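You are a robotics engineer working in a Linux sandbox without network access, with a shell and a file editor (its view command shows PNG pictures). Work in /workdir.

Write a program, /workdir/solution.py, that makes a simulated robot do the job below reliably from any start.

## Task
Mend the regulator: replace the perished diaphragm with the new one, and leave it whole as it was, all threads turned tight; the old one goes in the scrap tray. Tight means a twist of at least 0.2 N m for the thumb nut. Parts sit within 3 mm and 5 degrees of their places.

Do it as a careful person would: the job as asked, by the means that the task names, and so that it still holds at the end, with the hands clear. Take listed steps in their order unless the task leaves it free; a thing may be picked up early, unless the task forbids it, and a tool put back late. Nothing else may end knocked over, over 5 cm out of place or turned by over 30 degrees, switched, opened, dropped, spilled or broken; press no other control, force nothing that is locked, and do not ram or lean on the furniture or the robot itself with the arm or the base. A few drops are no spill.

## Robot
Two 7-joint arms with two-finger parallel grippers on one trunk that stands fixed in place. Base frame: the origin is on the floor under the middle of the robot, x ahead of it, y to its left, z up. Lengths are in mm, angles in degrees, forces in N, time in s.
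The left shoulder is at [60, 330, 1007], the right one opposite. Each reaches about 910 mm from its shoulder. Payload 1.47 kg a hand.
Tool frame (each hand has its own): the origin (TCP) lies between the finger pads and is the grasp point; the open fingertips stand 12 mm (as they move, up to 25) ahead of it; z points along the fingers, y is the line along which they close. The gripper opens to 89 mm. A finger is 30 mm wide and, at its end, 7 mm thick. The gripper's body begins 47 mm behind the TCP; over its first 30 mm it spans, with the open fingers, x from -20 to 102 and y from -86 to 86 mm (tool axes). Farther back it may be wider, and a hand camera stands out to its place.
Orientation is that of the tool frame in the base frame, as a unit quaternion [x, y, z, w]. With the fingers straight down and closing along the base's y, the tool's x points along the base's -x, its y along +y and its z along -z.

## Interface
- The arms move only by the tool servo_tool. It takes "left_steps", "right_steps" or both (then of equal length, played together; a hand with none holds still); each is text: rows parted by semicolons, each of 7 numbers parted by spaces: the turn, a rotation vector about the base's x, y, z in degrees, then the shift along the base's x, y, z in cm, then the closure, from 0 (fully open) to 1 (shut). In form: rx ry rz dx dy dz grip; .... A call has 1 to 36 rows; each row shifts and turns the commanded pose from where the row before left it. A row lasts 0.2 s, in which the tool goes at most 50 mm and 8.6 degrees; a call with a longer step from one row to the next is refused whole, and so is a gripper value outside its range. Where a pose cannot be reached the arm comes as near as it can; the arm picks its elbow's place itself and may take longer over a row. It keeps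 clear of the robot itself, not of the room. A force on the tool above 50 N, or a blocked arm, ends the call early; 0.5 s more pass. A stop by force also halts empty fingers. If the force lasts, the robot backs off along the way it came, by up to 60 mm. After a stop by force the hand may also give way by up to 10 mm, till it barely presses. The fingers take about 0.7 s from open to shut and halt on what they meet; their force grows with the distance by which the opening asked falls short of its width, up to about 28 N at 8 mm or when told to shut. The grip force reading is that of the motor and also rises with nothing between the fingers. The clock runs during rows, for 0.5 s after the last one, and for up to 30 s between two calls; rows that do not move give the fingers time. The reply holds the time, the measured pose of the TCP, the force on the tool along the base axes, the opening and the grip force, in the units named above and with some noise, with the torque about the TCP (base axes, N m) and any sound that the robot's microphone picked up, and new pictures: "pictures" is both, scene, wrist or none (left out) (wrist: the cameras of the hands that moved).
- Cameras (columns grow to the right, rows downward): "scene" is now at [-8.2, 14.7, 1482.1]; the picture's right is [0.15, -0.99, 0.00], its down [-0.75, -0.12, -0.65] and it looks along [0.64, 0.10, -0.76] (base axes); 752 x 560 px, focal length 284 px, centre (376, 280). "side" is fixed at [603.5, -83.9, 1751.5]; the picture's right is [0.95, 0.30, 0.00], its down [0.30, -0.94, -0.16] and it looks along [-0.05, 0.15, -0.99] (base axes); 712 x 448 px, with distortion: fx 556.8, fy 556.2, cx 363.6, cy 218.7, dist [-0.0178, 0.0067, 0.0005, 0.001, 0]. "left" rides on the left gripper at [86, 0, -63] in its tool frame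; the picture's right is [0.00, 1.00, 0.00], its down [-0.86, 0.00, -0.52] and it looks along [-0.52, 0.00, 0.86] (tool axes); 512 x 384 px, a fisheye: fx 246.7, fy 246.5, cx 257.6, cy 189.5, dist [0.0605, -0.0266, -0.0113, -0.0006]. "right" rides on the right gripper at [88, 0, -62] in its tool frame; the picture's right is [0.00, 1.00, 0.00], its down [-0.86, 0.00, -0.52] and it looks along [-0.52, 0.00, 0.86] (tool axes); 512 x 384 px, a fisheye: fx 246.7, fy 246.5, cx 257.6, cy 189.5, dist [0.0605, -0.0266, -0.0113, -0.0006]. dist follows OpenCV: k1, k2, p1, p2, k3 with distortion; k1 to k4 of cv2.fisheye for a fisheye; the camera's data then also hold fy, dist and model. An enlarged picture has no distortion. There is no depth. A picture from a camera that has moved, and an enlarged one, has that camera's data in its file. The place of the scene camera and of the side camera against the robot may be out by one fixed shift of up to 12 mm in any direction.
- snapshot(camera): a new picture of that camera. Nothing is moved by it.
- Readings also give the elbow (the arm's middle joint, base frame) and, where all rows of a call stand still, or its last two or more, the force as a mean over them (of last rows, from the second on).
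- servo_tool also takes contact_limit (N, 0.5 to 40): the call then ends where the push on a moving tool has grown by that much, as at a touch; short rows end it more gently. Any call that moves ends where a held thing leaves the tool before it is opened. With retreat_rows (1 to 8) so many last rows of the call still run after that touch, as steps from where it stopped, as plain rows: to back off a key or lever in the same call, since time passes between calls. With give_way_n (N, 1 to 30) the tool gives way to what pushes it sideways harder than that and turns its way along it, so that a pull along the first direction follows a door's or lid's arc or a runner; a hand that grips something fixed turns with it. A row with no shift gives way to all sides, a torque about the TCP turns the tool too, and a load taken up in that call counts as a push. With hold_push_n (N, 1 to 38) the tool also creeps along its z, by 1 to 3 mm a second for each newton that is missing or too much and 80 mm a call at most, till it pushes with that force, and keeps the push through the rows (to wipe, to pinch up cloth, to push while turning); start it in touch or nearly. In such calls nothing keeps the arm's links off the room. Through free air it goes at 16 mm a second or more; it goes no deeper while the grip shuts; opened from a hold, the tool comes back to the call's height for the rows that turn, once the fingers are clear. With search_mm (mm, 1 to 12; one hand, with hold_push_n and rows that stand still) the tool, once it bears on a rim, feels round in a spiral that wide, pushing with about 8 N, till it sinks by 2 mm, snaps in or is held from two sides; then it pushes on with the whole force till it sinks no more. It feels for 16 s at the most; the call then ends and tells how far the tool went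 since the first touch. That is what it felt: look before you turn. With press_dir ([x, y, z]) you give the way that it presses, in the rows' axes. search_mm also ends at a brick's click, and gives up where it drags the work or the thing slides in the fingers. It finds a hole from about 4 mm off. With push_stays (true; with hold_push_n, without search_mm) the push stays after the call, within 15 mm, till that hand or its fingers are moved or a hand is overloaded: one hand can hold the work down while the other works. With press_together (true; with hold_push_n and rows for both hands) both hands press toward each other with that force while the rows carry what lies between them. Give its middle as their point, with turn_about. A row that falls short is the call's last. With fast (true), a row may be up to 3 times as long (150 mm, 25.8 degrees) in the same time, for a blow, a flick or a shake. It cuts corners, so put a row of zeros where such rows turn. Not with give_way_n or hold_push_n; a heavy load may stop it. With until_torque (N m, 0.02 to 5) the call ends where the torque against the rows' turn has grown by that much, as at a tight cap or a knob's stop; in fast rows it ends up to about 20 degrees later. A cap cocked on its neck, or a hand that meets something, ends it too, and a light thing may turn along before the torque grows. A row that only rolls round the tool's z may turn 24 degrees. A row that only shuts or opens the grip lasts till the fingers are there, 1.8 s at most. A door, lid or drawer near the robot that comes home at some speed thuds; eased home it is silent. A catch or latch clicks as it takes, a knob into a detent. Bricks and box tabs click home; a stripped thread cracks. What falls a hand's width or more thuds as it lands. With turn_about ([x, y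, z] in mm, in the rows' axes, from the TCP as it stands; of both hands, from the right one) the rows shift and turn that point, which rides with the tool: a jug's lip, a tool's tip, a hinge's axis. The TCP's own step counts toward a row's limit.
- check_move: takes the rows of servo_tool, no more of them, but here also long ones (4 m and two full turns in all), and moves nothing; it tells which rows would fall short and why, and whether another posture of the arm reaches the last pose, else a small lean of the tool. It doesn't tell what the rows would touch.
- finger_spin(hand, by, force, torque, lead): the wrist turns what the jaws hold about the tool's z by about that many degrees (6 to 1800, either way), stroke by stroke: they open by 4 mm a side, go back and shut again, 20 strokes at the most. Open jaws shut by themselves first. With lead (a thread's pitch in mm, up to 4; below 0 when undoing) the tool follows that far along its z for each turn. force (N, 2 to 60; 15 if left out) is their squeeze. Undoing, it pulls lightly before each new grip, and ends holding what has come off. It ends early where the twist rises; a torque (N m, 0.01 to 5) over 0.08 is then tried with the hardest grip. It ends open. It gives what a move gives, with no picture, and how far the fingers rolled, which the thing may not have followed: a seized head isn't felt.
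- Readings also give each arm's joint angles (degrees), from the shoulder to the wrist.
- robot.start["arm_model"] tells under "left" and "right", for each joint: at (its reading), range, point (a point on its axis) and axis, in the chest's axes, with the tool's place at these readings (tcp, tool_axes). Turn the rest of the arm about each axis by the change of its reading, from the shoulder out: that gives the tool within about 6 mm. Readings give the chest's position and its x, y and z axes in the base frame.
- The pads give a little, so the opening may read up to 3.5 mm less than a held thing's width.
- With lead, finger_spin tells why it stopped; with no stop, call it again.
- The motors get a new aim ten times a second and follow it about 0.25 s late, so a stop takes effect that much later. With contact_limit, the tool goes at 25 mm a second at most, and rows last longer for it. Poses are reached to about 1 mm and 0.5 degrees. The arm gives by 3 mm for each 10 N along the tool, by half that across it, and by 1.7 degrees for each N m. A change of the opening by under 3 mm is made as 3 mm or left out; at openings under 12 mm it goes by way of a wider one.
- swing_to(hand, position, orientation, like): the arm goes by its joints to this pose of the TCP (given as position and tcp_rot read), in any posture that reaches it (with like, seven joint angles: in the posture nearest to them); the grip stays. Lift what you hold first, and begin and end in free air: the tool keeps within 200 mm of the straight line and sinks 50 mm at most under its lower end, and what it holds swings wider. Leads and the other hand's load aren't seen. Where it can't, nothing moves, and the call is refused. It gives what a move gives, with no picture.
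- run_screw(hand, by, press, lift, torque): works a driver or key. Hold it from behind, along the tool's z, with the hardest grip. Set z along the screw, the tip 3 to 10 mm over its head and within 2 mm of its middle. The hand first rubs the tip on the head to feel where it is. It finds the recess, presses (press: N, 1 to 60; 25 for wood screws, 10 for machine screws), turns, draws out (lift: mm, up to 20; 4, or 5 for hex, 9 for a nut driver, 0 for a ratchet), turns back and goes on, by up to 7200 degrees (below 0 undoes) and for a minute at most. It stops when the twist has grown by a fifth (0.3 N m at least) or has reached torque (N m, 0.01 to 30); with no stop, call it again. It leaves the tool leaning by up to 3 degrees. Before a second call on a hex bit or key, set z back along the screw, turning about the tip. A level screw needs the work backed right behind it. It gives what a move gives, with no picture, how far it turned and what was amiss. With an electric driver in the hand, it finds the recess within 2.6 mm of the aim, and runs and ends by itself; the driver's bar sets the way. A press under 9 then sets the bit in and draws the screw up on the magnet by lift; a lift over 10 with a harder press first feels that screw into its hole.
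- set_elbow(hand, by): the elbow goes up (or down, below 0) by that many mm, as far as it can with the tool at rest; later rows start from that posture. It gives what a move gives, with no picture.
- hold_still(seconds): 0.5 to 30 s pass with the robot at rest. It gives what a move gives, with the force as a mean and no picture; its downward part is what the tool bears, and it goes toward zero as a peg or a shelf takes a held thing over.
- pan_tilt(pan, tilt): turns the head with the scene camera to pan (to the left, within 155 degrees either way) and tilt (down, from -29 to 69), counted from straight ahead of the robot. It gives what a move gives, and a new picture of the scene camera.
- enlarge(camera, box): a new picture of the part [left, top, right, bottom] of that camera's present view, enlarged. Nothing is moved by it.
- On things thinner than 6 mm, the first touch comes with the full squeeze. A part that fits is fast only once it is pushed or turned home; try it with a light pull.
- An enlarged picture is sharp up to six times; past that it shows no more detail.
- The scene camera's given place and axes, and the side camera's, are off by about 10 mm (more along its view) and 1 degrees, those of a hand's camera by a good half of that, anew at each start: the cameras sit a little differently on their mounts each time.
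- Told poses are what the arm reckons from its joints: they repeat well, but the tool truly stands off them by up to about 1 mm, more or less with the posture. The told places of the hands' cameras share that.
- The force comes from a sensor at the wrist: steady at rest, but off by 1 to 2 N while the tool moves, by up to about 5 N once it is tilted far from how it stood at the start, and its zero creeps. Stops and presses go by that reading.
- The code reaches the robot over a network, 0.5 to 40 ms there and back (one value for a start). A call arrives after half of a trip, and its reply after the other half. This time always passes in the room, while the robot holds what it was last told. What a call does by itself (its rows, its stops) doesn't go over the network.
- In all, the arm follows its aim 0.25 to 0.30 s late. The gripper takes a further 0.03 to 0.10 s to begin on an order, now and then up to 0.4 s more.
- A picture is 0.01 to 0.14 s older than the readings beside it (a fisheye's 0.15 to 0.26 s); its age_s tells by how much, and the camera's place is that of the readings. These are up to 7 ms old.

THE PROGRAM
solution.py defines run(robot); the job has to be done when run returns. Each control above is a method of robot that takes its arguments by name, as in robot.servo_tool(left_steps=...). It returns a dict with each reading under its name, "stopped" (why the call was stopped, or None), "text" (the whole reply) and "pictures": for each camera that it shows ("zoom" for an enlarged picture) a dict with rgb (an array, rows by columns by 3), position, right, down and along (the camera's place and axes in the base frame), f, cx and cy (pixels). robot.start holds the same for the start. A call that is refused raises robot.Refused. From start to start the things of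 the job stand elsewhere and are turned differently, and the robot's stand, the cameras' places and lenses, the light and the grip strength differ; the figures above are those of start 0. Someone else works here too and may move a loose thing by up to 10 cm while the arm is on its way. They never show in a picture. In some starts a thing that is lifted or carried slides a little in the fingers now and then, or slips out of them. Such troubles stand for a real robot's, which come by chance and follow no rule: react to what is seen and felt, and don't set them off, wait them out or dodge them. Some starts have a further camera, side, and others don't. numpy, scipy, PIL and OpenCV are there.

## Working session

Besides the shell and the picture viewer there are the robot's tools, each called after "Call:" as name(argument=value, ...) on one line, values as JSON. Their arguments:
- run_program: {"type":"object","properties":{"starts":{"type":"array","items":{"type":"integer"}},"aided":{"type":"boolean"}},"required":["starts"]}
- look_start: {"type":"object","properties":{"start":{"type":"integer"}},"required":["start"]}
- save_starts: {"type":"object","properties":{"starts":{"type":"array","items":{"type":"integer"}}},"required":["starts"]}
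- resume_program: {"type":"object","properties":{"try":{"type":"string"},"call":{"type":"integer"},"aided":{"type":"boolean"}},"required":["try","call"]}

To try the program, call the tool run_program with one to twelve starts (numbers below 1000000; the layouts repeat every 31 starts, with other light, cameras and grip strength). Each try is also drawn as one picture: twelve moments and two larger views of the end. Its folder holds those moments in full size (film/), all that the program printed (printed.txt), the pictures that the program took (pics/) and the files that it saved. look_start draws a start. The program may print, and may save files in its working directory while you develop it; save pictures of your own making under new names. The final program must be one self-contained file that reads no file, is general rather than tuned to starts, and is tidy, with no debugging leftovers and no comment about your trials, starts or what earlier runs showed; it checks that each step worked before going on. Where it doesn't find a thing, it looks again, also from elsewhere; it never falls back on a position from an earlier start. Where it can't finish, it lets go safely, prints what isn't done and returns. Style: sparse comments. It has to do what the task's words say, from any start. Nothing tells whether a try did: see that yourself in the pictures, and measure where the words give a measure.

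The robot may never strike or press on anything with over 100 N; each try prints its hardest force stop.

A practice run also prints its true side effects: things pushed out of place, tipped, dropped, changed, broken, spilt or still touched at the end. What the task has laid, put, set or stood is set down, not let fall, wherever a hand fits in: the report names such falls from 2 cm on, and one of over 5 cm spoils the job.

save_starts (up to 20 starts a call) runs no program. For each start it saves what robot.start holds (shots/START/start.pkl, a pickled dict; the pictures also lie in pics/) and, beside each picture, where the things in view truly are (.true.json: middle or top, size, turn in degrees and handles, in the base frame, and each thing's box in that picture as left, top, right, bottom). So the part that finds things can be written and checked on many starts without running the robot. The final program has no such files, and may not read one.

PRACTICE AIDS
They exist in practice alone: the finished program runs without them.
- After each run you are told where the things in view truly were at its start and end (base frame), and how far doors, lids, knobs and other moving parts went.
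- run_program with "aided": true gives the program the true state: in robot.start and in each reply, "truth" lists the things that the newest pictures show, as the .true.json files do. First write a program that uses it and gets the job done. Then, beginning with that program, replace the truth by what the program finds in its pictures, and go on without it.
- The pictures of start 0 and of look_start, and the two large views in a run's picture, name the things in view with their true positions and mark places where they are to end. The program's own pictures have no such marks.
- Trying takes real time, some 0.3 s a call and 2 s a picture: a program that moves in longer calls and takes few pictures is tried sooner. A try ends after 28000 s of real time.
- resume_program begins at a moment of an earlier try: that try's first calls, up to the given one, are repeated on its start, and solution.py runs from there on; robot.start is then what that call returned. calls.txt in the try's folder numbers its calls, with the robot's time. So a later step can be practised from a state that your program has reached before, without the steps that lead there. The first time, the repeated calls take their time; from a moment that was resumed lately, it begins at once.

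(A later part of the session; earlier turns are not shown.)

```bash
cd /workdir && cat src/f_find.py src/g_hand.py
```

```text
class Finder(Workplace):
    """Moves the cameras about and finds the things."""

    def __init__(self, robot):
        super().__init__()
        self.robot = robot
        self.arms = [Arm(robot, 'left'), Arm(robot, 'right')]
        self.active = None
        self.sides = cycle([(150, 40), (60, 170), (130, 30), (90, 200)])

    def regroup(self, arm):
        """Brings the arm to a well-stretched posture over the bench."""
        if arm.aim[2, 3] < self.clear + 55:
            arm.move(arm.raised(arm.aim, self.clear + 60))
        arm.swing(hand_pose((SEARCH_CENTRE[0] - 60, 150 * arm.sign, self.clear + 60), 75 * arm.sign), WORK_POSTURE)

    def stow(self):
        if self.active:
            self.regroup(self.active)
            self.active.rest()
            self.active = None

    def use(self, arm):
        if self.active is not arm:
            self.stow()
            self.active = arm
            self.regroup(arm)

    def arm_near(self, point):
        if self.active and apart(point, self.active.shoulder) < 660:
            return self.active
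        return min(self.arms, key=lambda arm: apart(point, arm.shoulder))

    def overlook(self, arm, point, height, yaw=75, lead=45, opening=FULL_WIDTH):
        """Brings the hand over the point and that far past it, but never far behind the regulator."""
        self.use(arm)
        tcp = np.array([*point[:2], height]) + lead * heading(yaw * arm.sign)
        tcp[:2] = np.clip(tcp[:2], (500, -600), place_of(self.seat)[:2] + (30, WORK_AREA[1, 1]))
        arm.travel(arm.drawn_in(hand_pose(tcp, yaw * arm.sign), 12), self.clear, opening)

    def overview(self, arm, y):
        """A wide picture of the bench from the front."""
        self.overlook(arm, (self.seat[0, 3] - 90, y), self.clear + 70, 30, 0)
        return arm.look()

    def survey(self):
        """A picture of the bench from the head."""
        self.stow()
        whole = View(self.robot.pan_tilt(pan=0, tilt=48)['pictures']['scene'])
        corners = [(x, y, self.bench) for x in (470, 850) for y in (-560, 560)]
        pixels = np.clip(whole.pixels(corners), 0, whole.rgb.shape[1::-1])
        frame = [int(v) for v in (*pixels.min(0), *pixels.max(0))]
        return View(self.robot.enlarge(camera='scene', box=frame)['pictures']['zoom'])

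    def candidates(self, view, part, centre, half):
        """Rough poses of the part; what shows in front of the regulator is taken to lie on it."""
        if part in self.nuts:
            view.lookalikes.add(PIPES, self.seat)
        if part in (self.old, self.tray):
            view.lookalikes.add(self.cards())
        for other in self.others(part):
            if other.tints.keys() == part.tints.keys():
                view.lookalikes.add(other.shape, other.at)
        body = Shape().add(BODY, self.seat)
        for at in sightings(view, part, centre, half):
            if centre[2] < self.bench + 1:
                ray = (view.eye - part.middle(at)) / (view.eye - part.middle(at))[2] * np.arange(0, 80, 2)[:, None]
                at = shifted(at, ray[np.flatnonzero(body.gaps(place_of(at) + ray) < 6).max(initial=0)])
            if self.in_work_area(place_of(at)) and not (part is self.tray and self.on_regulator(place_of(at))):
                yield at

    def search(self, part, level):
        """Yields rough poses of the part, looking from the head and then from the hands."""
        yield from self.candidates(self.survey(), part, np.array([600, 0, level]), 520)
        for y, from_front in ((200, True), (-200, True), (-60, False), (60, False), (-400, True)):
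            point = np.array([self.seat[0, 3], self.seat[1, 3] + y, level])
            arm = self.arm_near(point)
            if from_front:
                view = self.overview(arm, point[1])
            else:
                self.overlook(arm, point, self.clear + 60)
                view = arm.look()
            yield from self.candidates(view, part, point, 260)

    def see(self, arm, part, guess):
        """The part's pose from where the hand is, if it still lies much as guessed; else None."""
        view = arm.look(part.middle(guess), 2 * part.radius + 45)
        standing = tilt_of(guess) < 1
        spin = 0 if part.is_round or not standing else 3
        at, support = locate(view, part.shape if standing else part.all_round, guess, (4, 4, 2, 0, 0, spin),
                             yaws=range(-16, 17, 4) if spin else (0,))
        share = colour_share(view, part, at)
        DEV.log('  see', part.name, DEV.show(at), round(support, 2), round(share, 2), DEV.true(part, at))  #D
        ray, drop = part.middle(at) - view.eye, guess[2, 3] - at[2, 3]
        if support < (0.55 if standing else 0.42) or share < 0.5 or not -6 < drop < (3.5 if standing else 6):
            return None
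        return shifted(at, ray / ray[2] * drop)

    def examine(self, part, rough):
        """The part's pose near a rough one, however it lies, from two sides; or None."""
        point = part.middle(rough)
        twins = [other for other in self.others(part) if other.shape is part.shape]
        arm, views = self.arm_near(point), []
        for yaw in next(self.sides):
            self.overlook(arm, point, self.clear + part.radius / 2, yaw, 0)
            views.append(arm.look(point, 2 * part.radius + 110))
            for twin in twins:
                views[-1].lookalikes.add(twin.shape, twin.at)
        at, support = best_pose(views, part, rough)
        DEV.log('  examine', part.name, DEV.show(at), round(support, 2), DEV.true(part, at)); DEV.case(self, part, rough, views)  #D
        # The brass pipe can pass for a nut, and the empty recess for an upturned diaphragm.
        if (support < (0.62 if part in self.nuts else 0.45)
                or any(np.linalg.norm(twin.middle() - part.middle(at)) < 10 for twin in twins)
                or PIPES.gap(apply(inverse(self.seat) @ at, [UP * (part.height - 4)])) < 0):
            return None
        return self.at_rest(part, at)

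    def find(self, part):
        """Looks for the part round its last place, then everywhere."""
        def places():
            if part.at is not None:
                if self.on_regulator(part.middle()):
                    yield part.at
                point = self.on_bench(place_of(part.at))
                arm = self.arm_near(point)
                self.overlook(arm, point, self.clear + 60)
                yield from self.candidates(arm.look(), part, point, 200)
            if part is self.old:
                yield shifted(self.tray.at, UP * TRAY_FLOOR)
                yield shifted(self.seat, UP * -RECESS_DEPTH)
            yield from self.search(part, self.bench)

        part.astray = True
        for place in places():
            at = self.examine(part, place)
            if at is not None:
                part.at, part.astray = at, False
                return
        raise Trouble(f'the {part.name} was not found')

    def see_regulator(self, arm, guess):
        """The whole regulator in one picture of the hand camera, which may be uncalibrated."""
        view = arm.look(place_of(guess), 240)
        for rough in sightings(view, self.cover, place_of(guess), 40)[:1]:
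            rough = flat(place_of(rough), yaw_of(guess) + wrap(yaw_of(rough) - yaw_of(guess), 180))
            at, support = locate(view, WHOLE, rough, (5, 5, 8, 0, 0, 3), 12, range(-16, 17, 8), range(-12, 13, 4))
            DEV.log('  regulator', arm.side, DEV.show(at), round(support, 2))  #D
            if support > 0.45:
                return view, at
        return view, None

    def calibrate(self, arm, guess):
        """Finds the regulator and the camera's true mount together, from several sides."""
        views, poses = [], []
        arm.mount = np.eye(4)
        for yaw, height in ((85, 58), (30, 28), (90, 3), (140, 28), (195, 33), (165, 48), (110, 43), (50, 48)):
            self.overlook(arm, place_of(guess), self.clear + height, yaw, opening=70)
            view, at = self.see_regulator(arm, guess)
            if at is not None:
                views.append(view)
                poses.append(at)
                guess = flat((*place_of(at)[:2], guess[2, 3]), yaw_of(at))
            if len(views) == 5 or not views and yaw == 30:
                break
        if len(views) < 3:
            return False
        equations = np.vstack([np.c_[view.told[:3, :3], -np.eye(3)] for view in views] + [0.05 * np.eye(3, 6)])
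        solved = np.linalg.lstsq(equations, np.r_[-np.ravel([place_of(at) for at in poses]), 0, 0, 0], rcond=None)[0]
        seat, mount = flat(solved[3:], np.median([yaw_of(at) for at in poses])), pose(solved[:3])
        height = self.feel_seat(arm, seat) if all(a.seat is None for a in self.arms) else self.seat[2, 3]
        rise = UP * (height - seat[2, 3])
        for view in views:
            view.mount = mount @ pose(view.told[:3, :3].T @ rise)
        seat, support = fit(WHOLE, shifted(seat, rise), views, (5, 5, 0, 0, 0, 2), (2.5, 1.2, 0.7, 0.7),
                            mount_freedom=(5, 5, 5, 0.7, 0.7, 0.7))
        DEV.log('calibrated', arm.side, DEV.show(seat), round(support, 2), len(views), place_of(views[0].mount).round(1), DEV.true(self.cover, seat))  #D
        if support > 0.4:
            arm.seat, arm.mount = seat, views[0].mount
        return support > 0.4

    def feel_seat(self, arm, seat):
        """Touches the top of the cover, since pictures from above leave its height open."""
        top = place_of(seat) + UP * (self.cover.height + tip_ahead(0))
        arm.travel(arm.drawn_in(hand_pose(top + UP * 25, arm.yaw_along(yaw_of(seat)))), self.clear, 0.)
        if not arm.feel(shifted(arm.aim, UP * -50)):
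            raise Trouble('the cover was not felt where it was seen')
        height = arm.at[2, 3] - self.cover.height - tip_ahead(0)
        arm.move(shifted(arm.aim, UP * 20))
        return height

    def get_bearings(self):
        self.stow()
        for arm in self.arms:
            arm.seat = None
            arm.draw_elbow_in()
            arm.rest()
        for rough in self.search(self.cover, self.seat[2, 3]):
            first = self.arm_near(place_of(rough))
            self.seat = flat((*place_of(rough)[:2], self.seat[2, 3]), yaw_of(rough) % 180)
            if self.calibrate(first, self.seat):
                break
        else:
            self.seat = flat(SEARCH_CENTRE, 90)
            raise Trouble('the regulator was not found')
        self.seat = first.seat
        second = self.arms[1 - self.arms.index(first)]
        if not self.calibrate(second, self.seat):
            raise Trouble(f'the {second.side} hand camera could not be calibrated')
        for part in (*self.nuts, self.cover, self.old):
            part.at, part.undisturbed = self.home(part, first), True


class Handler(Finder):
    """Takes parts and leaves them."""

    def fitters(self, part):
        """The arms that can put the part in its home, the best first."""
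        tool = hand_pose(apply(self.home(part, self.arms[0]), UP * (part.hold + 25)), 0)
        nearest = sorted(self.arms, key=lambda arm: apart(place_of(tool), arm.shoulder))
        return list(part.axes) or [arm for arm in nearest if arm.reaches(tool, 3)] or nearest[:1]

    def bare_spots(self, arm, part, y):
        """Places round y with enough bare bench for the part, the nearest and roomiest first."""
        view, cell = self.overview(arm, y), 5.
        points = grid(self.on_bench((self.seat[0, 3], y)), 350, cell)
        bare = disc_mean(view.tinted(points, bench=1), 0, 2) > 0.5
        gap = cv2.distanceTransform(bare.astype(np.uint8), cv2.DIST_L2, 5) * cell
        if not part.is_round:
            along = np.round(25 * heading(yaw_of(self.seat))[:2] / cell).astype(int)
            gap = np.min([np.roll(gap, k * along, (0, 1)) for k in (-1, 0, 1)], 0) - 10
        cost = np.linalg.norm(points - self.on_bench(place_of(part.at)), axis=2) - 3 * np.minimum(gap, 70)
        usable = (gap > 36) & (points[..., 0] > 500) & (points < place_of(self.seat) + (10, 355, 0)).all(-1)
        return points[usable][np.argsort(cost[usable])]

    def free_spot(self, arm, part, in_hand, width, takers=()):
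        """A tool pose that leaves the part on bare bench near by, if possible where one of the takers can get it."""
        wishes = [(taker, 6) for taker in sorted(takers, key=lambda taker: taker is not arm)] + [(arm, 20)]
        for aside in (0, 220):
            spots = self.bare_spots(arm, part, self.seat[1, 3] + aside * arm.sign)
            for taker, fuss in wishes:
                distance = np.max([np.linalg.norm((spots - user.shoulder)[:, :2], axis=1) for user in (arm, taker)], 0)
                for point in spots[distance < 690][:1200:3]:
                    spot = flat(point, yaw_of(self.seat))
                    tool = self.placing(arm, part, spot, in_hand, width)
                    later = tool is not None and self.grasp(taker, part, spot, square=True)
                    if later and later.cost < fuss + 8 * len(part.tried):
                        return tool
        raise Trouble(f'there is no free place for the {part.name}')

    def approach(self, arm, part, grasp):
        """Brings the open fingers round the part after a last look; returns the tool pose."""
        self.use(arm)
        arm.travel(backed_off(grasp.tool, part.height + 14), self.clear, grasp.width + 12)
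        part.astray = True
        at = self.see(arm, part, part.at)
        if at is None:
            raise Trouble(f'the {part.name} is no longer where it was')
        tool, part.at = at @ inverse(part.at) @ grasp.tool, at
        part.tried.append(tool)
        arm.move(backed_off(tool, part.height + 4))
        arm.feel(tool, 4, 5)
        if np.linalg.norm(place_of(arm.at) - place_of(tool)) > 3.5:
            raise Trouble(f'the fingers met something on the way to the {part.name}')
        arm.in_hand = inverse(arm.at) @ at
        if part.undisturbed and part in self.nuts:
            part.homes[arm] = self.see_in_hand(arm, part)
        return tool

    def pick(self, arm, part, grasp):
        DEV.log('pick', part.name, arm.side, DEV.tool(grasp.tool), int(grasp.width), bool(grasp.square), round(grasp.cost))  #D
        tool = self.approach(arm, part, grasp)
        part.undisturbed = False
        arm.jaws(0.)
        DEV.log('  gripped', arm.width)  #D
        if not (grasp.width - 4 if grasp.square else 0.45 * grasp.width) < arm.width < grasp.width + 2.5:
            raise Trouble(f'the {part.name} is not between the fingers')
        if part in self.nuts and self.on_stud(part.at):
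            self.unscrew(arm, part, tool)
            arm.in_hand = hand_pose(UP * part.hold, 0)
        arm.held, arm.held_width, part.astray, part.tried = part, arm.width, False, []
        arm.move(arm.drawn_in(shifted(arm.aim, UP * 20), -3), step=5)

    def unscrew(self, arm, nut, tool):
        """Turns the nut, with a light pull toward the end of the thread, till it comes away."""
        travel = max(self.seat[2, 3] + STUD_TOP - 3 - nut.at[2, 3], 0)
        for count in range(int(4 * travel / PITCH) + 16):
            rise = min(count * PITCH / 4, travel)
            level = shifted(tool, UP * rise)
            end = shifted(turned(level, UP * 45), UP * (4 if rise > travel - 2.5 else 0.5))
            if not arm.stroke(turned(level, UP * -45), end, nut.width + 7, 22.6):
                raise Trouble(f'turning the nut was {arm.stopped}')
            DEV.log('    stroke', count, round(arm.at[2, 3] - level[2, 3], 1), DEV.hand(arm))  #D
            if arm.width < nut.width - 4:
                raise Trouble('the nut is no longer between the fingers')
            if arm.at[2, 3] - level[2, 3] > 2.7 and not arm.feel(shifted(arm.aim, UP * 4), 4):
                DEV.log('free after', count + 1, DEV.hand(arm))  #D
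                return
            tool = arm.eased(tool)
            if apart(place_of(tool), place_of(self.home(nut, arm))) < 6:
                nut.axes[arm] = place_of(tool)[:2]
        raise Trouble('the nut does not come off')

    def see_in_hand(self, arm, part):
        """The part's pose between the fingers, which must still be near the one it was gripped in."""
        guess = arm.at @ arm.in_hand
        view = arm.look(part.middle(guess), 2 * part.radius + 30)
        if part.is_round:
            guess = turned(guess, UP * (hand_yaw(arm.at) - yaw_of(guess)))
        # Rubber is squeezed out of shape, so its size in the picture does not tell its distance.
        shape, depth = (part.shape.narrowed(0.86), 0) if part.soft else (part.shape, 1.5)
        spin, yaws = (0, (0,)) if part.is_round else (4, range(-12, 13, 4))
        at, support = locate(view, shape, guess, (3, 3, depth, 0, 0, spin), 8, yaws=yaws)
        shift = place_of(inverse(arm.at) @ at) - place_of(arm.in_hand)
        DEV.log('  in hand', part.name, DEV.rel(arm, at), round(support, 2), shift.round(1), DEV.true(part, at))  #D
        if support < 0.5 or (np.abs(shift) > (2, 4, 2.2)).any():
            raise Trouble(f'the {part.name} has shifted between the fingers')
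        return at

    def release(self, arm, part):
        part.astray = True
        arm.jaws(arm.held_width + 13)
        arm.move(backed_off(arm.aim, part.height + 14), step=10)

    def confirm(self, arm, part, expected, tolerance):
        """Checks that the part just left by the hand sits as expected."""
        part.at, part.astray = expected, True
        at = self.see(arm, part, expected)
        if at is None or np.linalg.norm(place_of(at) - place_of(expected)) > tolerance:
            raise Trouble(f'the {part.name} does not sit as it should')
        part.at, part.astray = at, False

    def set_down(self, arm, part, tool):
        arm.travel(shifted(tool, UP * 35), self.clear)
        arm.move(shifted(tool, UP * 20))
        touched = arm.feel(shifted(tool, UP * -10))
        DEV.log('set down', part.name, DEV.hand(arm), touched, round(arm.at[2, 3] - tool[2, 3], 1))  #D
        if not touched or arm.at[2, 3] > tool[2, 3] + 14:
            raise Trouble(f'the {part.name} did not come to rest at the height expected')
        part.at = self.at_rest(part, tool @ arm.in_hand)
        self.release(arm, part)
        if tilt_of(tool) > 172 and tilt_of(part.at) < 1:
            self.confirm(arm, part, part.at, 12)

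    def park(self, part, takers):
        """Moves the part to a free place on the bench, and sets it as nearly upright as can be."""
        for anyhow in sorted((False, True), reverse=len(part.tried) > 2):
            grasps = {arm: self.grasp(arm, part, part.at, anyhow=anyhow) for arm in self.arms}
            able = [arm for arm in self.arms if grasps[arm]]
            if able:
                break
        else:
            part.astray = True
            raise Trouble(f'no hand can get at the {part.name}')
        arm = min(able, key=lambda arm: grasps[arm].cost + 0.05 * apart(place_of(part.at), arm.shoulder))
        grasp = grasps[arm]
        tool = self.free_spot(arm, part, inverse(grasp.tool) @ part.at, grasp.width, takers)
        spot = self.at_rest(part, tool @ inverse(grasp.tool) @ part.at)
        self.pick(arm, part, grasp)
        if grasp.square:
            spot = flat(self.on_bench(part.middle(spot)), yaw_of(spot))
            exact = self.placing(arm, part, spot, arm.in_hand, grasp.width)
            tool = tool if exact is None else exact
        self.set_down(arm, part, tool)

    def fetch(self, part, users):
        """Returns one of these arms holding the part squarely, by way of the bench if need be."""
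        for _ in range(5):
            if part.astray:
                self.find(part)
            for arm in users:
                grasp = tilt_of(part.at) < 1 and self.grasp(arm, part, part.at, square=True)
                if grasp and grasp.cost < 40:
                    self.pick(arm, part, grasp)
                    return arm
            self.park(part, users)
        raise Trouble(f'the {part.name} cannot be got hold of')

    def let_go(self):
        """Leaves the hands empty and above the work."""
        arm = self.active
        if arm is None:
            return
        part = arm.held
        if not part and arm.aim[2, 3] < self.clear - 2:
            arm.jaws(max(arm.width + 8 * (arm.opening < 5), 20))
        self.regroup(arm)
        if part:
            part.at = arm.at @ arm.in_hand
            self.set_down(arm, part, self.free_spot(arm, part, arm.in_hand, round(arm.held_width)))
```

```bash
cd /workdir && cat src/h_job.py; cat dev/devlog.py; cat dev/lg; cat dev/c8.py; cat dev/p2.py; cat dev/s1.py; ls runs | tail -40
```

```text
TORQUES = (0.33, 0.33, 0.28, 0.24)
TRIES = 9


class Job(Handler):
    def tool_for(self, arm, part, at):
        """The tool pose that puts the held part there, turned whichever way suits the wrist."""
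        yaw = yaw_of(self.seat) if part.is_round else hand_yaw(at @ inverse(arm.in_hand))
        tool = hand_pose((0, 0, 0), arm.yaw_along(yaw))
        return shifted(tool, place_of(at) - apply(tool, place_of(arm.in_hand)))

    def lower_into_place(self, part, rim, depth):
        """Fetches the part and lowers it past a rim that high, till it is at most depth over its home."""
        arm = self.fetch(part, self.fitters(part))
        home = self.home(part, arm)
        arm.travel(shifted(self.tool_for(arm, part, home), UP * (rim + 14)), self.clear)
        for _ in range(2):
            arm.in_hand = inverse(arm.at) @ self.see_in_hand(arm, part)
            if arm not in part.homes:
                # The jaws centre the part; the camera's own error cancels only against a home that it measured.
                arm.in_hand[1, 3] = 0
            tool = self.tool_for(arm, part, home)
            arm.move(shifted(tool, UP * (rim + 8)))
            arm.settle(shifted(tool, UP * (rim + 3)))
            arm.feel(shifted(arm.aim, UP * -(rim + 7)), 4)
            DEV.log('lower', part.name, (place_of(arm.at) - place_of(tool)).round(1), DEV.hand(arm))  #D
            for options in ({}, {'search_mm': 3}):
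                if arm.at[2, 3] - tool[2, 3] > depth:
                    arm.press(7, **options)
                    DEV.log('searched', options, part.name, (place_of(arm.at) - place_of(tool)).round(1), DEV.hand(arm))  #D
            if arm.at[2, 3] - tool[2, 3] < depth:
                return arm, tool
            arm.move(shifted(tool, UP * (rim + 14)), step=5)
        raise Trouble(f'the {part.name} did not go into its place')

    def nut_grip(self, arm, nut):
        x, y, z = apply(self.home(nut, arm), UP * nut.hold)
        return hand_pose((*nut.axes.get(arm, (x, y)), z), arm.yaw_along(yaw_of(self.seat)))

    def run_down(self, nut):
        """Starts the nut on its stud and turns it till it bears; returns the arm."""
        arm, tool = self.lower_into_place(nut, STUD_TOP - FLANGE, 7.2)
        pressed = shifted(tool, UP * (arm.at[2, 3] - tool[2, 3] - 2.5))
        grip = self.nut_grip(arm, nut)
        arm.follow(arm.line([pressed, *(turned(pressed, UP * k, place_of(grip)) for k in (45, -45))], 2, 15))
        arm.held, nut.at, nut.astray = None, shifted(self.home(nut, arm), UP * 4), True
        for count in range(1, 40):
            level = shifted(grip, UP * max(6 - count * PITCH / 4, 0))
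            end = shifted(turned(level, UP * -45), UP * (-3 if count < 4 else -0.5))
            turns_freely = arm.stroke(turned(level, UP * 45), end, nut.width + 7, 15, until_torque=0.15)
            DEV.log('    stroke', count, DEV.hand(arm))  #D
            if arm.width < nut.width - 4:
                raise Trouble('the nut is no longer between the fingers')
            if not turns_freely:
                DEV.log('run down after', count, DEV.hand(arm))  #D
                if count < 16:
                    raise Trouble('the nut binds before it is down')
                return arm
            grip = arm.eased(grip)
            nut.axes[arm] = place_of(grip)[:2]
        raise Trouble('the nut does not take the thread')

    def tighten(self, arm, nut):
        """Turns the nut till it resists with more than the twist asked for; a grip that slides is asked for less."""
        tool = self.nut_grip(arm, nut)
        for torque in TORQUES:
            arm.follow(arm.regrip(turned(tool, UP * 25), nut.width + 7))
            arm.follow(arm.line([turned(tool, UP * -35)], 5, 3), until_torque=torque)
            DEV.log('tight', torque, DEV.hand(arm), arm.stopped[:50])  #D
            if 'torque' in arm.stopped and arm.width > nut.width - 4:
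                nut.twist = torque
                break
        else:
            raise Trouble('the nut does not come tight')
        arm.jaws(nut.width + 7)
        arm.move(tool, shifted(tool, UP * 25), step=10)
        self.confirm(arm, nut, self.home(nut, arm), 2.5)

    def take_stock(self):
        for part in (self.tray, self.new):
            if part.at is None:
                self.find(part)

    def take_off(self, part):
        for _ in range(5):
            if part.astray:
                self.find(part)
            if tilt_of(part.at) < 1 and part.at[2, 3] < self.bench + 3:
                return
            self.park(part, self.fitters(part))
        raise Trouble(f'the {part.name} cannot be stood on the bench')

    def scrap(self):
        old, tray = self.old, self.tray
        for part in (tray, old):
            if part.astray:
                self.find(part)
        if self.in_tray(old.at):
            return
        arm = self.fetch(old, [min(self.arms, key=lambda arm: apart(place_of(tray.at), arm.shoulder))])
        self.overlook(arm, place_of(tray.at), self.clear + 30)
        at = self.see(arm, tray, tray.at)
        tool = at is not None and self.placing(arm, old, shifted(at, UP * TRAY_FLOOR), arm.in_hand, old.width)
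        if at is None or tool is None:
            tray.astray = True
            raise Trouble('the scrap tray is no longer where it was')
        tray.at = at
        self.set_down(arm, old, tool)

    def fit_part(self, part, rim):
        arm, _ = self.lower_into_place(part, rim, 2.5)
        part.at = self.home(part, arm)
        self.release(arm, part)
        self.confirm(arm, part, part.at, 2.7)

    def screw_on(self, nut):
        self.tighten(self.run_down(nut), nut)

    def check_tight(self, nut):
        arm = self.fitters(nut)[0]
        self.use(arm)
        tool = self.nut_grip(arm, nut)
        arm.travel(shifted(tool, UP * 22), self.clear, nut.width + 12)
        if arm.feel(tool, 4, 5) and arm.at[2, 3] > tool[2, 3] + 2.5:
            raise Trouble('the fingers met something on the way to the nut')
        self.tighten(arm, nut)

    def attempt(self, name, step):
        for count in range(TRIES):
            try:
                if count:
                    self.let_go()
                step()
                return True
            except (Trouble, self.robot.Refused, ValueError, cv2.error) as trouble:
                print(f'While {name}: {trouble}.')
                DEV.trouble(self)  #D
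        return False

    def steps(self):
        first, second = self.nuts
        return [('finding the regulator', self.get_bearings),
                ('finding the tray and the new diaphragm', self.take_stock),
                ('taking off the first nut', lambda: self.take_off(first)),
                ('taking off the second nut', lambda: self.take_off(second)),
                ('taking off the cover', lambda: self.take_off(self.cover)),
                ('scrapping the old diaphragm', self.scrap),
                ('fitting the new diaphragm', lambda: self.fit_part(self.new, RECESS_DEPTH)),
                ('fitting the cover', lambda: self.fit_part(self.cover, STUD_TOP)),
                ('fitting the first nut', lambda: self.screw_on(first)),
                ('fitting the second nut', lambda: self.screw_on(second)),
                ('checking that the second nut is tight', lambda: self.check_tight(second)),
                ('checking that the first nut is tight', lambda: self.check_tight(first))]

    def do(self, steps):
        undone = []
        for index, (name, step) in enumerate(steps):
            DEV.log('==', name); DEV.save(self)  #D
            if not self.attempt(name, step):
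                self.attempt('letting go', self.let_go)
                undone.append(name)
                if step != self.scrap or self.old.undisturbed:
                    undone += [later for later, _ in steps[index + 1:]]
                    break
        if not self.attempt('clearing the hands', self.stow):
            undone.append('clearing the hands')
        if undone:
            print(f'Not done: {", ".join(undone)}.')
        else:
            print(f'Done; the nuts hold {self.nuts[0].twist} and {self.nuts[1].twist} N m.')
        DEV.end()  #D


def run(robot):
    robot = DEV.wrap(robot)  #D
    job = Job(robot)
    job.do(job.steps())

import pickle, sys
np.set_printoptions(suppress=True, linewidth=200)
class Proxy:
    def __init__(self, robot):
        self._r = robot; self.start = robot.start; self.Refused = robot.Refused
    def __getattr__(self, name):
        f = getattr(self._r, name)
        def call(**k):
            DEV.n += 1
            if DEV.hook: DEV.hook(name, k)
            r = f(**k); DEV.reply(r); DEV.trace(name, r); return r
        return call
class Dev:
    hook = None; t = 0; elbow = 0; truth = []; seen = set(); n = 0; pics = {}; r = {}
    def wrap(self, robot):
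        return Proxy(robot)
    def reply(self, r):
        if r.get('truth'): self.truth = r['truth']
        if 'left_elbow' not in r: return
        self.t = r['time']; self.elbow = max(self.elbow, r['left_elbow'][1]); self.r = r
        keys = ('time', 'left_', 'right_', 'chest', 'head', 'right joints', 'left joints', 'hardest', 'stops so far')
        x = ' | '.join(l for l in r['text'].split('\n') if not l.startswith(keys))
        if x and self.t > 0 and not r.get('pictures'): self.log('    reply:', x[:260])
        for k in ('leant', 'thud', 'crack'):
            if k in x and k not in self.seen: self.seen.add(k); print('NOTE t=%.0f' % self.t, x[:100])
    def trace(self, name, r):
        if 'left_elbow' in r:
            with open('trace.txt', 'a') as f: print(self.n, name, r['time'], *r['left_elbow'], *r['right_elbow'], *r['left_joint angles'], *r['right_joint angles'], file=f)
    def picture(self, arm, view):
        view.meta = dict(n=self.n, mount=arm.mount, tool=arm.at, width=arm.width, side=arm.side, truth=self.truth, key=(tuple(view.picture['position']), view.picture['f'], view.picture['cx']))
        self.pics[self.n] = view.meta
        pickle.dump(self.pics, open('pics.pkl', 'wb'))
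    def case(self, job, part, rough, views):
        pickle.dump(dict(part=job.things.index(part), rough=rough, seat=job.seat, things=[(p.at, p.astray) for p in job.things],
                         views=[(v.meta, {**v.picture, 'rgb': cv2.imencode('.png', v.rgb)[1]}) for v in views]), open('case_%03d.pkl' % self.n, 'wb'))
    def tool(self, m):
        return '%s y%.0f lean %.0f roll %.0f' % (place_of(m).round(1), hand_yaw(m), math.degrees(math.asin(m[2, 0])), math.degrees(math.asin(m[2, 1])))
    def true(self, part, at):
        key = {'old diaphragm': 'perished'}.get(part.name, part.name.split()[0])
        ts = self.truth['things'] if isinstance(self.truth, dict) else self.truth
        c = apply(at, UP * part.height / 2)
        ts = [t for t in ts if key in t['name'] and 'centre' in t]
        if not ts: return ''
        t = min(ts, key=lambda t: np.linalg.norm(t['centre'] - c))
        return '| err %s true yaw %s tilt %s' % ((c - t['centre']).round(1), t['yaw'], t['tilt'])
    def log(self, *a):
        with open('log.txt', 'a') as f: print('%5.0f #%d' % (self.t, self.n), *a, file=f)
    def show(self, m):
        return '%s y%.1f t%.1f' % (place_of(m).round(1), yaw_of(m), tilt_of(m))
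    def hand(self, arm):
        r = self.r
        return '%s y%.1f t%.1f w%.1f f%s tq%s' % (place_of(arm.at).round(1), hand_yaw(arm.at), 180 - tilt_of(arm.at), arm.width, r.get(arm.side + '_force'), r.get(arm.side + '_wrist_torque'))
    def rel(self, arm, at):
        g = inverse(arm.at) @ at
        return '%s tilt %s yaw %.1f w%.1f' % (place_of(g).round(2), np.degrees(g[:2, 2]).round(1), wrap(yaw_of(at) - hand_yaw(arm.at), 180), arm.width)
    def trouble(self, job):
        self.log('TROUBLE', sys.exc_info()[1]); self.save(job)
    def save(self, job):
        ps = {k: {a: b for a, b in vars(p).items() if a in ('at', 'astray', 'undisturbed', 'tried')} for k, p in enumerate(job.things)}
        for k, p in enumerate(job.things):
            ps[k]['homes'] = {a.side: h for a, h in p.homes.items()}; ps[k]['axes'] = {a.side: h for a, h in p.axes.items()}
        arms = [{**{k: v for k, v in vars(a).items() if k not in ('robot', 'held', 'lens')}, 'lens': {**a.lens, 'rgb': a.lens['rgb'].shape},
                 'held': job.things.index(a.held) if a.held else None} for a in job.arms]
        pickle.dump(dict(parts=ps, arms=arms, seat=job.seat, active=job.arms.index(job.active) if job.active else None, n=self.n, t=self.t), open('state_%03d.pkl' % self.n, 'wb'))
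    def restore(self, robot, s):
        robot = Proxy(robot); self.n = s['n']
        real = Arm.__init__; Arm.__init__ = lambda *a: None
        job = Job(robot); Arm.__init__ = real
        for a, d in zip(job.arms, s['arms']):
            vars(a).update(d); a.robot = robot; a.lens = {**d['lens'], 'rgb': np.zeros(d['lens']['rgb'], np.uint8)}
            a.held = None if d['held'] is None else job.things[d['held']]
        for k, p in enumerate(job.things):
            d = s['parts'][k]
            vars(p).update({a: d[a] for a in ('at', 'astray', 'undisturbed', 'tried')})
            p.homes.update({a: d['homes'][a.side] for a in job.arms if a.side in d['homes']})
            p.axes.update({a: d['axes'][a.side] for a in job.arms if a.side in d['axes']})
        job.seat = s['seat']; job.active = None if s['active'] is None else job.arms[s['active']]
        return job
    def end(self):
        self.log('end; max left elbow y', self.elbow)
DEV = Dev()
#!/bin/bash
# lg RUN from to
grep -v 'stroke\|force on the tool changed\|hypoth' /workdir/runs/$1/log.txt | awk -F'#' -v a=${2:-0} -v b=${3:-99999} '{split($2,x," "); if (x[1]>=a && x[1]<=b) print}' | sed 's/np.int64//; s/np.True_/T/; s/np.False_/F/; s/np.float64//; s/true yaw/ty/' | cut -c1-${W:-190}
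import sys, time
src=open('/workdir/dev/cases.py').read().replace("'/workdir/solution.py'", repr(sys.argv[1]))
exec(src)
cv2.setNumThreads(1)
for f in sorted(sum([glob.glob('runs/%s*/case_*'%a) for a in sys.argv[3:]],[])):
    try: job,part,rough,views,ts=load(f)
    except Exception as e: continue
    if not any(k in part.name for k in sys.argv[2].split(',')): continue
    t0=time.time(); at,s=best_pose(views,part,rough)
    t=nearest(ts,part.middle(at)); c=apply(at,UP*part.height/2)
    ok=t and np.linalg.norm(c-t['centre'])<4 and abs(tilt_of(at)-t['tilt'])<12
    print(f[5:-4],part.name.replace(' ','_'),'%.2f t%.0f'%(s,tilt_of(at)),'OK' if ok else '----','%.1fs'%(time.time()-t0),t and (t['tilt'],(c-t['centre']).round(1).tolist()),flush=True)
def run(robot):
    robot = DEV.wrap(robot)
    job = Job(robot)
    for name, step in job.steps()[:3]:
        DEV.log('==', name); job.attempt(name, step)
    nut = job.nuts[0]
    rng = np.random.default_rng(int(robot.start['left_position'][1] * 10))
    def drop():
        arm = job.fetch(nut, job.fitters(nut))
        job.regroup(arm)
        yaw = arm.sign * rng.choice([160, 180, 200])
        goal = arm.drawn_in(hand_pose((job.seat[0, 3] - 82, job.seat[1, 3] + rng.uniform(-100, 100), job.bench + rng.uniform(50, 110)), yaw, rng.uniform(25, 50)))
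        arm.travel(goal, job.clear)
        nut.at, nut.astray = arm.at @ arm.in_hand, True
        arm.jaws(50)
        DEV.log('== DROPPED', DEV.tool(goal))
        job.regroup(arm)
    for k in range(7):
        DEV.save(job)
        if not job.attempt('dropping', drop):
            break
    job.attempt('stow', job.stow)
import glob,re,pickle,numpy as np
np.set_printoptions(suppress=True,precision=0)
for r in sorted(glob.glob('runs/01[6-9]_*')+glob.glob('runs/0[2-9]*')):
    try: L=open(r+'/log.txt').read().split('\n')
    except: continue
    for i,l in enumerate(L):
        if 'TROUBLE' in l and ('slipped' in l or 'no longer between' in l):
            n=int(re.search(r'#(\d+)',l).group(1))
            try: s=pickle.load(open(r+'/state_%03d.pkl'%n,'rb'))
            except: continue
            if s.get('active') is None: continue
            at=s['arms'][s['active']]['at'][:3,3]-s['seat'][:3,3]
            for m in L[i+1:]:
                g=re.search(r'examine (.*) \[(.*?)\] y\S+ t(\S+) (\S+)',m)
                if g and float(g.group(4))>0.55:
                    print(r[5:],n,g.group(1),'hand',at,'->',np.array(g.group(2).split(),float)-s['seat'][:3,3],'tilt',g.group(3)); break
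032_start68
032_start69
032_start70
032_start71
032_start72
032_start73
033_start68
034_start3
034_start5
034_start63
034_start64
034_start68
034_start9
035_start5
036_start100
036_start68
036_start75
036_start76
036_start77
036_start93
036_start94
036_start95
036_start96
036_start97
036_start98
036_start99
037_start16
037_start17
037_start18
037_start19
037_start20
037_start21
037_start22
037_start23
037_start24
037_start25
038_start18
038_start20
038_start23
038_start64
```

```bash
cd /workdir && cat runs/037_start22/printed.txt; ls runs/037_start22; cat runs/037_start22/calls.txt | cut -c1-200 | sed -n 50,130p
```

```text
While taking off the first nut: the thumb nut slipped out of the fingers.
While taking off the first nut: the thumb nut slipped out of the fingers.
While taking off the first nut: the thumb nut was not found.
While taking off the first nut: the thumb nut was not found.
While taking off the first nut: the thumb nut was not found.
While taking off the first nut: the thumb nut was not found.
While taking off the first nut: the thumb nut was not found.
While taking off the first nut: the thumb nut was not found.
While taking off the first nut: the thumb nut was not found.
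Not done: taking off the first nut, taking off the second nut, taking off the cover, scrapping the old diaphragm, fitting the new diaphragm, fitting the cover, fitting the first nut, fitting the second nut, checking that the second nut is tight, checking that the first nut is tight.
calls.txt
film
film.png
pics
printed.txt
solution.py
50 91.8 s pan_tilt
51 91.8 s enlarge
52 94.3 s swing_to
53 96.8 s servo_tool
54 96.8 s enlarge
55 101.0 s servo_tool
56 101.0 s enlarge
57 107.9 s servo_tool
58 110.2 s swing_to
59 112.4 s swing_to
60 114.7 s swing_to
61 117.3 s servo_tool
62 117.3 s snapshot
63 120.8 s servo_tool
64 120.8 s enlarge
65 122.1 s servo_tool
66 123.8 s servo_tool
67 123.8 s enlarge
68 125.1 s servo_tool
69 128.3 s servo_tool
70 132.0 s servo_tool
71 135.6 s servo_tool
72 139.3 s servo_tool
73 143.7 s servo_tool
74 147.8 s servo_tool
75 151.6 s servo_tool
76 156.2 s servo_tool
77 159.9 s servo_tool
78 163.7 s servo_tool
79 167.4 s servo_tool
80 171.1 s servo_tool
81 174.8 s servo_tool
82 178.4 s servo_tool
83 182.8 s servo_tool
84 187.3 s servo_tool
85 191.7 s servo_tool
86 195.3 s servo_tool
87 198.9 s servo_tool
88 203.1 s servo_tool
89 207.3 s servo_tool
90 211.7 s servo_tool
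91 215.8 s servo_tool
92 220.4 s servo_tool
93 224.9 s servo_tool
94 226.1 s servo_tool
95 227.8 s servo_tool
96 229.7 s servo_tool
97 230.7 s servo_tool
98 232.0 s servo_tool
99 233.6 s swing_to
100 236.0 s servo_tool
101 236.0 s snapshot
102 239.8 s servo_tool
103 239.8 s enlarge
104 243.8 s servo_tool
105 243.8 s enlarge
106 257.7 s servo_tool
107 257.7 s snapshot
108 264.4 s servo_tool
109 264.4 s enlarge
110 265.8 s servo_tool
111 267.3 s servo_tool
112 268.4 s servo_tool
113 270.2 s servo_tool
114 273.9 s servo_tool
115 275.1 s servo_tool
116 277.0 s swing_to
117 279.1 s servo_tool
118 279.1 s snapshot
119 281.1 s swing_to
120 283.2 s swing_to
121 284.2 s pan_tilt
122 284.3 s enlarge
123 289.9 s swing_to
124 291.9 s servo_tool
125 291.9 s enlarge
126 296.1 s servo_tool
127 296.1 s enlarge
128 300.5 s servo_tool
129 303.6 s swing_to
130 305.8 s swing_to
```

```bash
cd /workdir && python3 dev/s1.py | tail -70
```

```text
018_start2 92 thumb nut hand [ 1. 43. 43.] -> [-29.  27.  18.] tilt 75.8
018_start2 532 new diaphragm hand [81. 11. -9.] -> [ 89.   4. -55.] tilt 179.6
018_start2 646 new diaphragm hand [-100. -255.  116.] -> [-132. -332.  -55.] tilt 178.9
018_start6 188 thumb nut hand [-108.   79.  115.] -> [-116.   81.  -60.] tilt 2.3
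018_start6 308 new diaphragm hand [-90. 158.  16.] -> [ 89. 145. -40.] tilt 138.3
020_start6 209 cover hand [ -92. -101.   70.] -> [-107. -114.  -61.] tilt 0.2
020_start6 223 cover hand [-107. -114.   -5.] -> [-107. -114.  -60.] tilt 0.3
020_start6 239 cover hand [-76. -80.  70.] -> [ -99. -109.  -60.] tilt 0.1
021_start5 227 thumb nut hand [ 2. 44. 42.] -> [ 81. 168. -48.] tilt 87.2
024_start0 154 cover hand [-73.  94.  71.] -> [-91.  61. -49.] tilt 19.5
024_start37 87 thumb nut hand [-0. 44. 70.] -> [ 74. 219. -48.] tilt 89.7
025_start0 139 thumb nut hand [-105.  -31.    3.] -> [-104.  -29.  -60.] tilt 2.1
025_start0 207 cover hand [-72.  97.  71.] -> [-98. 129. -60.] tilt 0.3
025_start0 247 thumb nut hand [-67.  44.  71.] -> [-71.  65. -44.] tilt 179.1
025_start0 308 thumb nut hand [-91. 167.  -8.] -> [-84. 128. -55.] tilt 44.8
025_start0 343 thumb nut hand [-99. 200. -12.] -> [-100.  200.  -60.] tilt 1.8
025_start0 403 thumb nut hand [-105.  -30.  -12.] -> [-104.  -30.  -60.] tilt 0.6
025_start32 269 thumb nut hand [-104.  -45.  -12.] -> [-105.  -44.  -60.] tilt 1.1
025_start34 221 thumb nut hand [-56.  43.  71.] -> [-71.  53. -45.] tilt 176.8
025_start34 238 thumb nut hand [-81.  56. 109.] -> [-69. 136. -65.] tilt 1.5
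025_start34 262 thumb nut hand [-0. 44. 44.] -> [ 2. 45.  5.] tilt 5.9
025_start34 523 thumb nut hand [-93. 159. -13.] -> [-92. 158. -41.] tilt 162.1
025_start35 139 thumb nut hand [  -1. -128.   70.] -> [  49. -165.  -60.] tilt 0.6
025_start35 205 cover hand [-103.  -65.   -4.] -> [-103.  -65.  -60.] tilt 0.3
025_start35 221 cover hand [-56. -35.  70.] -> [-86. -60. -60.] tilt 0.1
025_start35 247 cover hand [-70. -81.  70.] -> [ -87. -112.  -60.] tilt 0.1
025_start35 328 thumb nut hand [  50. -165.  -12.] -> [  49. -164.  -60.] tilt 3.0
025_start36 196 cover hand [-105.  140.   -4.] -> [-106.  140.  -60.] tilt 0.1
025_start39 232 thumb nut hand [-77.  43.  70.] -> [-77.  -6. -66.] tilt 1.4
025_start39 304 thumb nut hand [-114.   24.   97.] -> [-157.  -44.  -56.] tilt 45.5
026_start39 276 thumb nut hand [-24. -68.  70.] -> [ -63. -193.  -45.] tilt 178.2
026_start39 297 thumb nut hand [ -64. -201.   66.] -> [ -77. -187.  -46.] tilt 178.1
026_start39 314 thumb nut hand [ -78. -195.   -9.] -> [ -80. -185.  -46.] tilt 177.6
026_start39 353 thumb nut hand [ -85. -146.  -10.] -> [ -85. -154.  -60.] tilt 0.1
026_start43 93 thumb nut hand [ 1. 45. 70.] -> [-1. 45. 14.] tilt 1.2
026_start46 131 thumb nut hand [  1. -42.  70.] -> [  0. -45.  14.] tilt 5.6
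026_start46 163 cover hand [-109.  -50.   10.] -> [-105.  -50.  -60.] tilt 0.1
026_start46 247 thumb nut hand [-106.   44.  -11.] -> [-106.   41.  -56.] tilt 44.9
026_start46 283 thumb nut hand [-57.  77.  70.] -> [-144.  123.  -45.] tilt 178.3
026_start46 324 thumb nut hand [-97. 170. 115.] -> [-109.   37.  -60.] tilt 0.7
026_start65 221 thumb nut hand [-81.  45.  70.] -> [-129.   37.  -55.] tilt 42.7
026_start65 296 thumb nut hand [ -5. -43.  70.] -> [ -73. -147.  -45.] tilt 177.7
029_start44 98 thumb nut hand [-105.   45.    3.] -> [-106.   45.  -60.] tilt 2.9
029_start44 210 thumb nut hand [-100.  -85.   79.] -> [-69. -82. -60.] tilt 2.3
029_start44 227 thumb nut hand [-85. -11.  32.] -> [-82. -14. -48.] tilt 88.9
029_start44 321 thumb nut hand [-110.   49.   54.] -> [-116.   38.  -48.] tilt 88.9
029_start44 357 thumb nut hand [-105.  100.  119.] -> [-72. 109. -60.] tilt 1.1
029_start44 404 thumb nut hand [-110.   29.  -12.] -> [-115.   27.  -60.] tilt 1.1
030_start31 129 thumb nut hand [-67.  76. 114.] -> [-80.   2. -54.] tilt 45.7
030_start31 166 thumb nut hand [-72.  97. 124.] -> [-70. 125. -58.] tilt 1.3
030_start31 228 thumb nut hand [-66. 170. 130.] -> [-41. 209. -46.] tilt 90.5
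030_start31 357 thumb nut hand [-95. -69.  69.] -> [-87. -65. -44.] tilt 178.5
030_start31 454 thumb nut hand [-76. 103.  78.] -> [-58. 109. -49.] tilt 70.9
030_start31 471 thumb nut hand [-65. 100.  65.] -> [-68. 107. -44.] tilt 101.8
031_start31 129 thumb nut hand [-100.  147.   21.] -> [-124.  104.  -45.] tilt 178.8
031_start31 227 thumb nut hand [-110.    4.  110.] -> [-95.  -7. -48.] tilt 90.2
031_start31 309 thumb nut hand [ -67. -106.  115.] -> [ -29. -117.  -45.] tilt 177.0
032_start62 155 cover hand [-0.  1. 55.] -> [-0.  0. -0.] tilt 0.3
032_start62 206 new diaphragm hand [-19. -71.  69.] -> [ -32. -116.  -60.] tilt 0.2
032_start68 158 cover hand [ 1.  0. 55.] -> [1. 0. 8.] tilt 179.5
032_start71 231 thumb nut hand [-26.  50.  70.] -> [-67.   9. -45.] tilt 179.0
034_start3 96 thumb nut hand [-110.   40.   30.] -> [-103.   70.  -45.] tilt 178.6
034_start3 114 thumb nut hand [-103.   83.  115.] -> [-72.  79. -60.] tilt 0.4
034_start3 162 thumb nut hand [-105.  -35.    3.] -> [-83. -63. -45.] tilt 177.3
034_start3 329 cover hand [-73. -73.  70.] -> [-87. -86. -60.] tilt 0.2
034_start63 235 cover hand [-103.   74.   -8.] -> [-111.   82.  -31.] tilt 137.1
036_start75 186 new diaphragm hand [ -10. -128.   70.] -> [ -14. -168.  -60.] tilt 0.2
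```

```bash
cd /workdir && for r in 026 032 036 037; do echo "== $r: $(ls -d runs/${r}_* | wc -l) starts"; cat runs/${r}_*/printed.txt | grep -v NOTE | sed 's/^While [^:]*: //' | cut -c1-90 | sort | uniq -c | sort -rn; done; for r in runs/03[267]_*; do echo "$r $(grep -c slipped $r/printed.txt) $(grep -c shifted $r/printed.txt) $(tail -1 $r/printed.txt | cut -c1-50)"; done
```

```text
== 026: 10 starts
     11 the thumb nut slipped out of the fingers.
      1 the old diaphragm is no longer where it was.
      1 the left arm was stopped (left hand): the arm was blocked; the commanded pose is now the m
      1 the left arm was stopped (left hand): the arm was blocked (forearm on something outside); 
      1 the cover slipped out of the fingers.
== 032: 10 starts
      8 there is no free place for the cover.
      2 the thumb nut is no longer where it was.
      2 the cover slipped out of the fingers.
      1 the thumb nut slipped out of the fingers.
      1 the new diaphragm slipped out of the fingers.
      1 the new diaphragm is no longer where it was.
      1 the new diaphragm has shifted between the fingers.
      1 Not done: taking off the cover, scrapping the old diaphragm, fitting the new diaphragm, fi
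== 036: 12 starts
      3 the new diaphragm is no longer where it was.
      1 the thumb nut is no longer where it was.
      1 the new diaphragm slipped out of the fingers.
== 037: 10 starts
      9 Done; the nuts hold 0.33 and 0.33 N m.
      7 the thumb nut was not found.
      3 the thumb nut slipped out of the fingers.
      2 the thumb nut is no longer where it was.
      2 the new diaphragm slipped out of the fingers.
      1 the scrap tray was not found.
      1 the old diaphragm slipped out of the fingers.
      1 the new diaphragm is no longer where it was.
      1 the new diaphragm has shifted between the fingers.
      1 the cover slipped out of the fingers.
      1 Not done: taking off the first nut, taking off the second nut, taking off the cover, scrap
runs/032_start62 2 0 While fitting the new diaphragm: the new diaphragm
runs/032_start64 0 1 While fitting the new diaphragm: the new diaphragm
runs/032_start66 0 0 
runs/032_start67 0 0 While fitting the second nut: the thumb nut is no 
runs/032_start68 1 0 Not done: taking off the cover, scrapping the old 
runs/032_start69 0 0 While fitting the first nut: the thumb nut is no l
runs/032_start70 0 0 
runs/032_start71 1 0 While fitting the first nut: the thumb nut slipped
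runs/032_start72 0 0 
runs/032_start73 0 0 While fitting the new diaphragm: the new diaphragm
runs/036_start100 0 0 
runs/036_start68 0 0 While fitting the second nut: the thumb nut is no 
runs/036_start75 1 0 While fitting the new diaphragm: the new diaphragm
runs/036_start76 0 0 While fitting the new diaphragm: the new diaphragm
runs/036_start77 0 0 
runs/036_start93 0 0 
runs/036_start94 0 0 
runs/036_start95 0 0 
runs/036_start96 0 0 While fitting the new diaphragm: the new diaphragm
runs/036_start97 0 0 While fitting the new diaphragm: the new diaphragm
runs/036_start98 0 0 
runs/036_start99 0 0 
runs/037_start16 0 0 Done; the nuts hold 0.33 and 0.33 N m.
runs/037_start17 0 0 Done; the nuts hold 0.33 and 0.33 N m.
runs/037_start18 0 1 Done; the nuts hold 0.33 and 0.33 N m.
runs/037_start19 0 0 Done; the nuts hold 0.33 and 0.33 N m.
runs/037_start20 1 0 Done; the nuts hold 0.33 and 0.33 N m.
runs/037_start21 0 0 Done; the nuts hold 0.33 and 0.33 N m.
runs/037_start22 2 0 Not done: taking off the first nut, taking off the
runs/037_start23 4 0 Done; the nuts hold 0.33 and 0.33 N m.
runs/037_start24 0 0 Done; the nuts hold 0.33 and 0.33 N m.
runs/037_start25 0 0 Done; the nuts hold 0.33 and 0.33 N m.
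```

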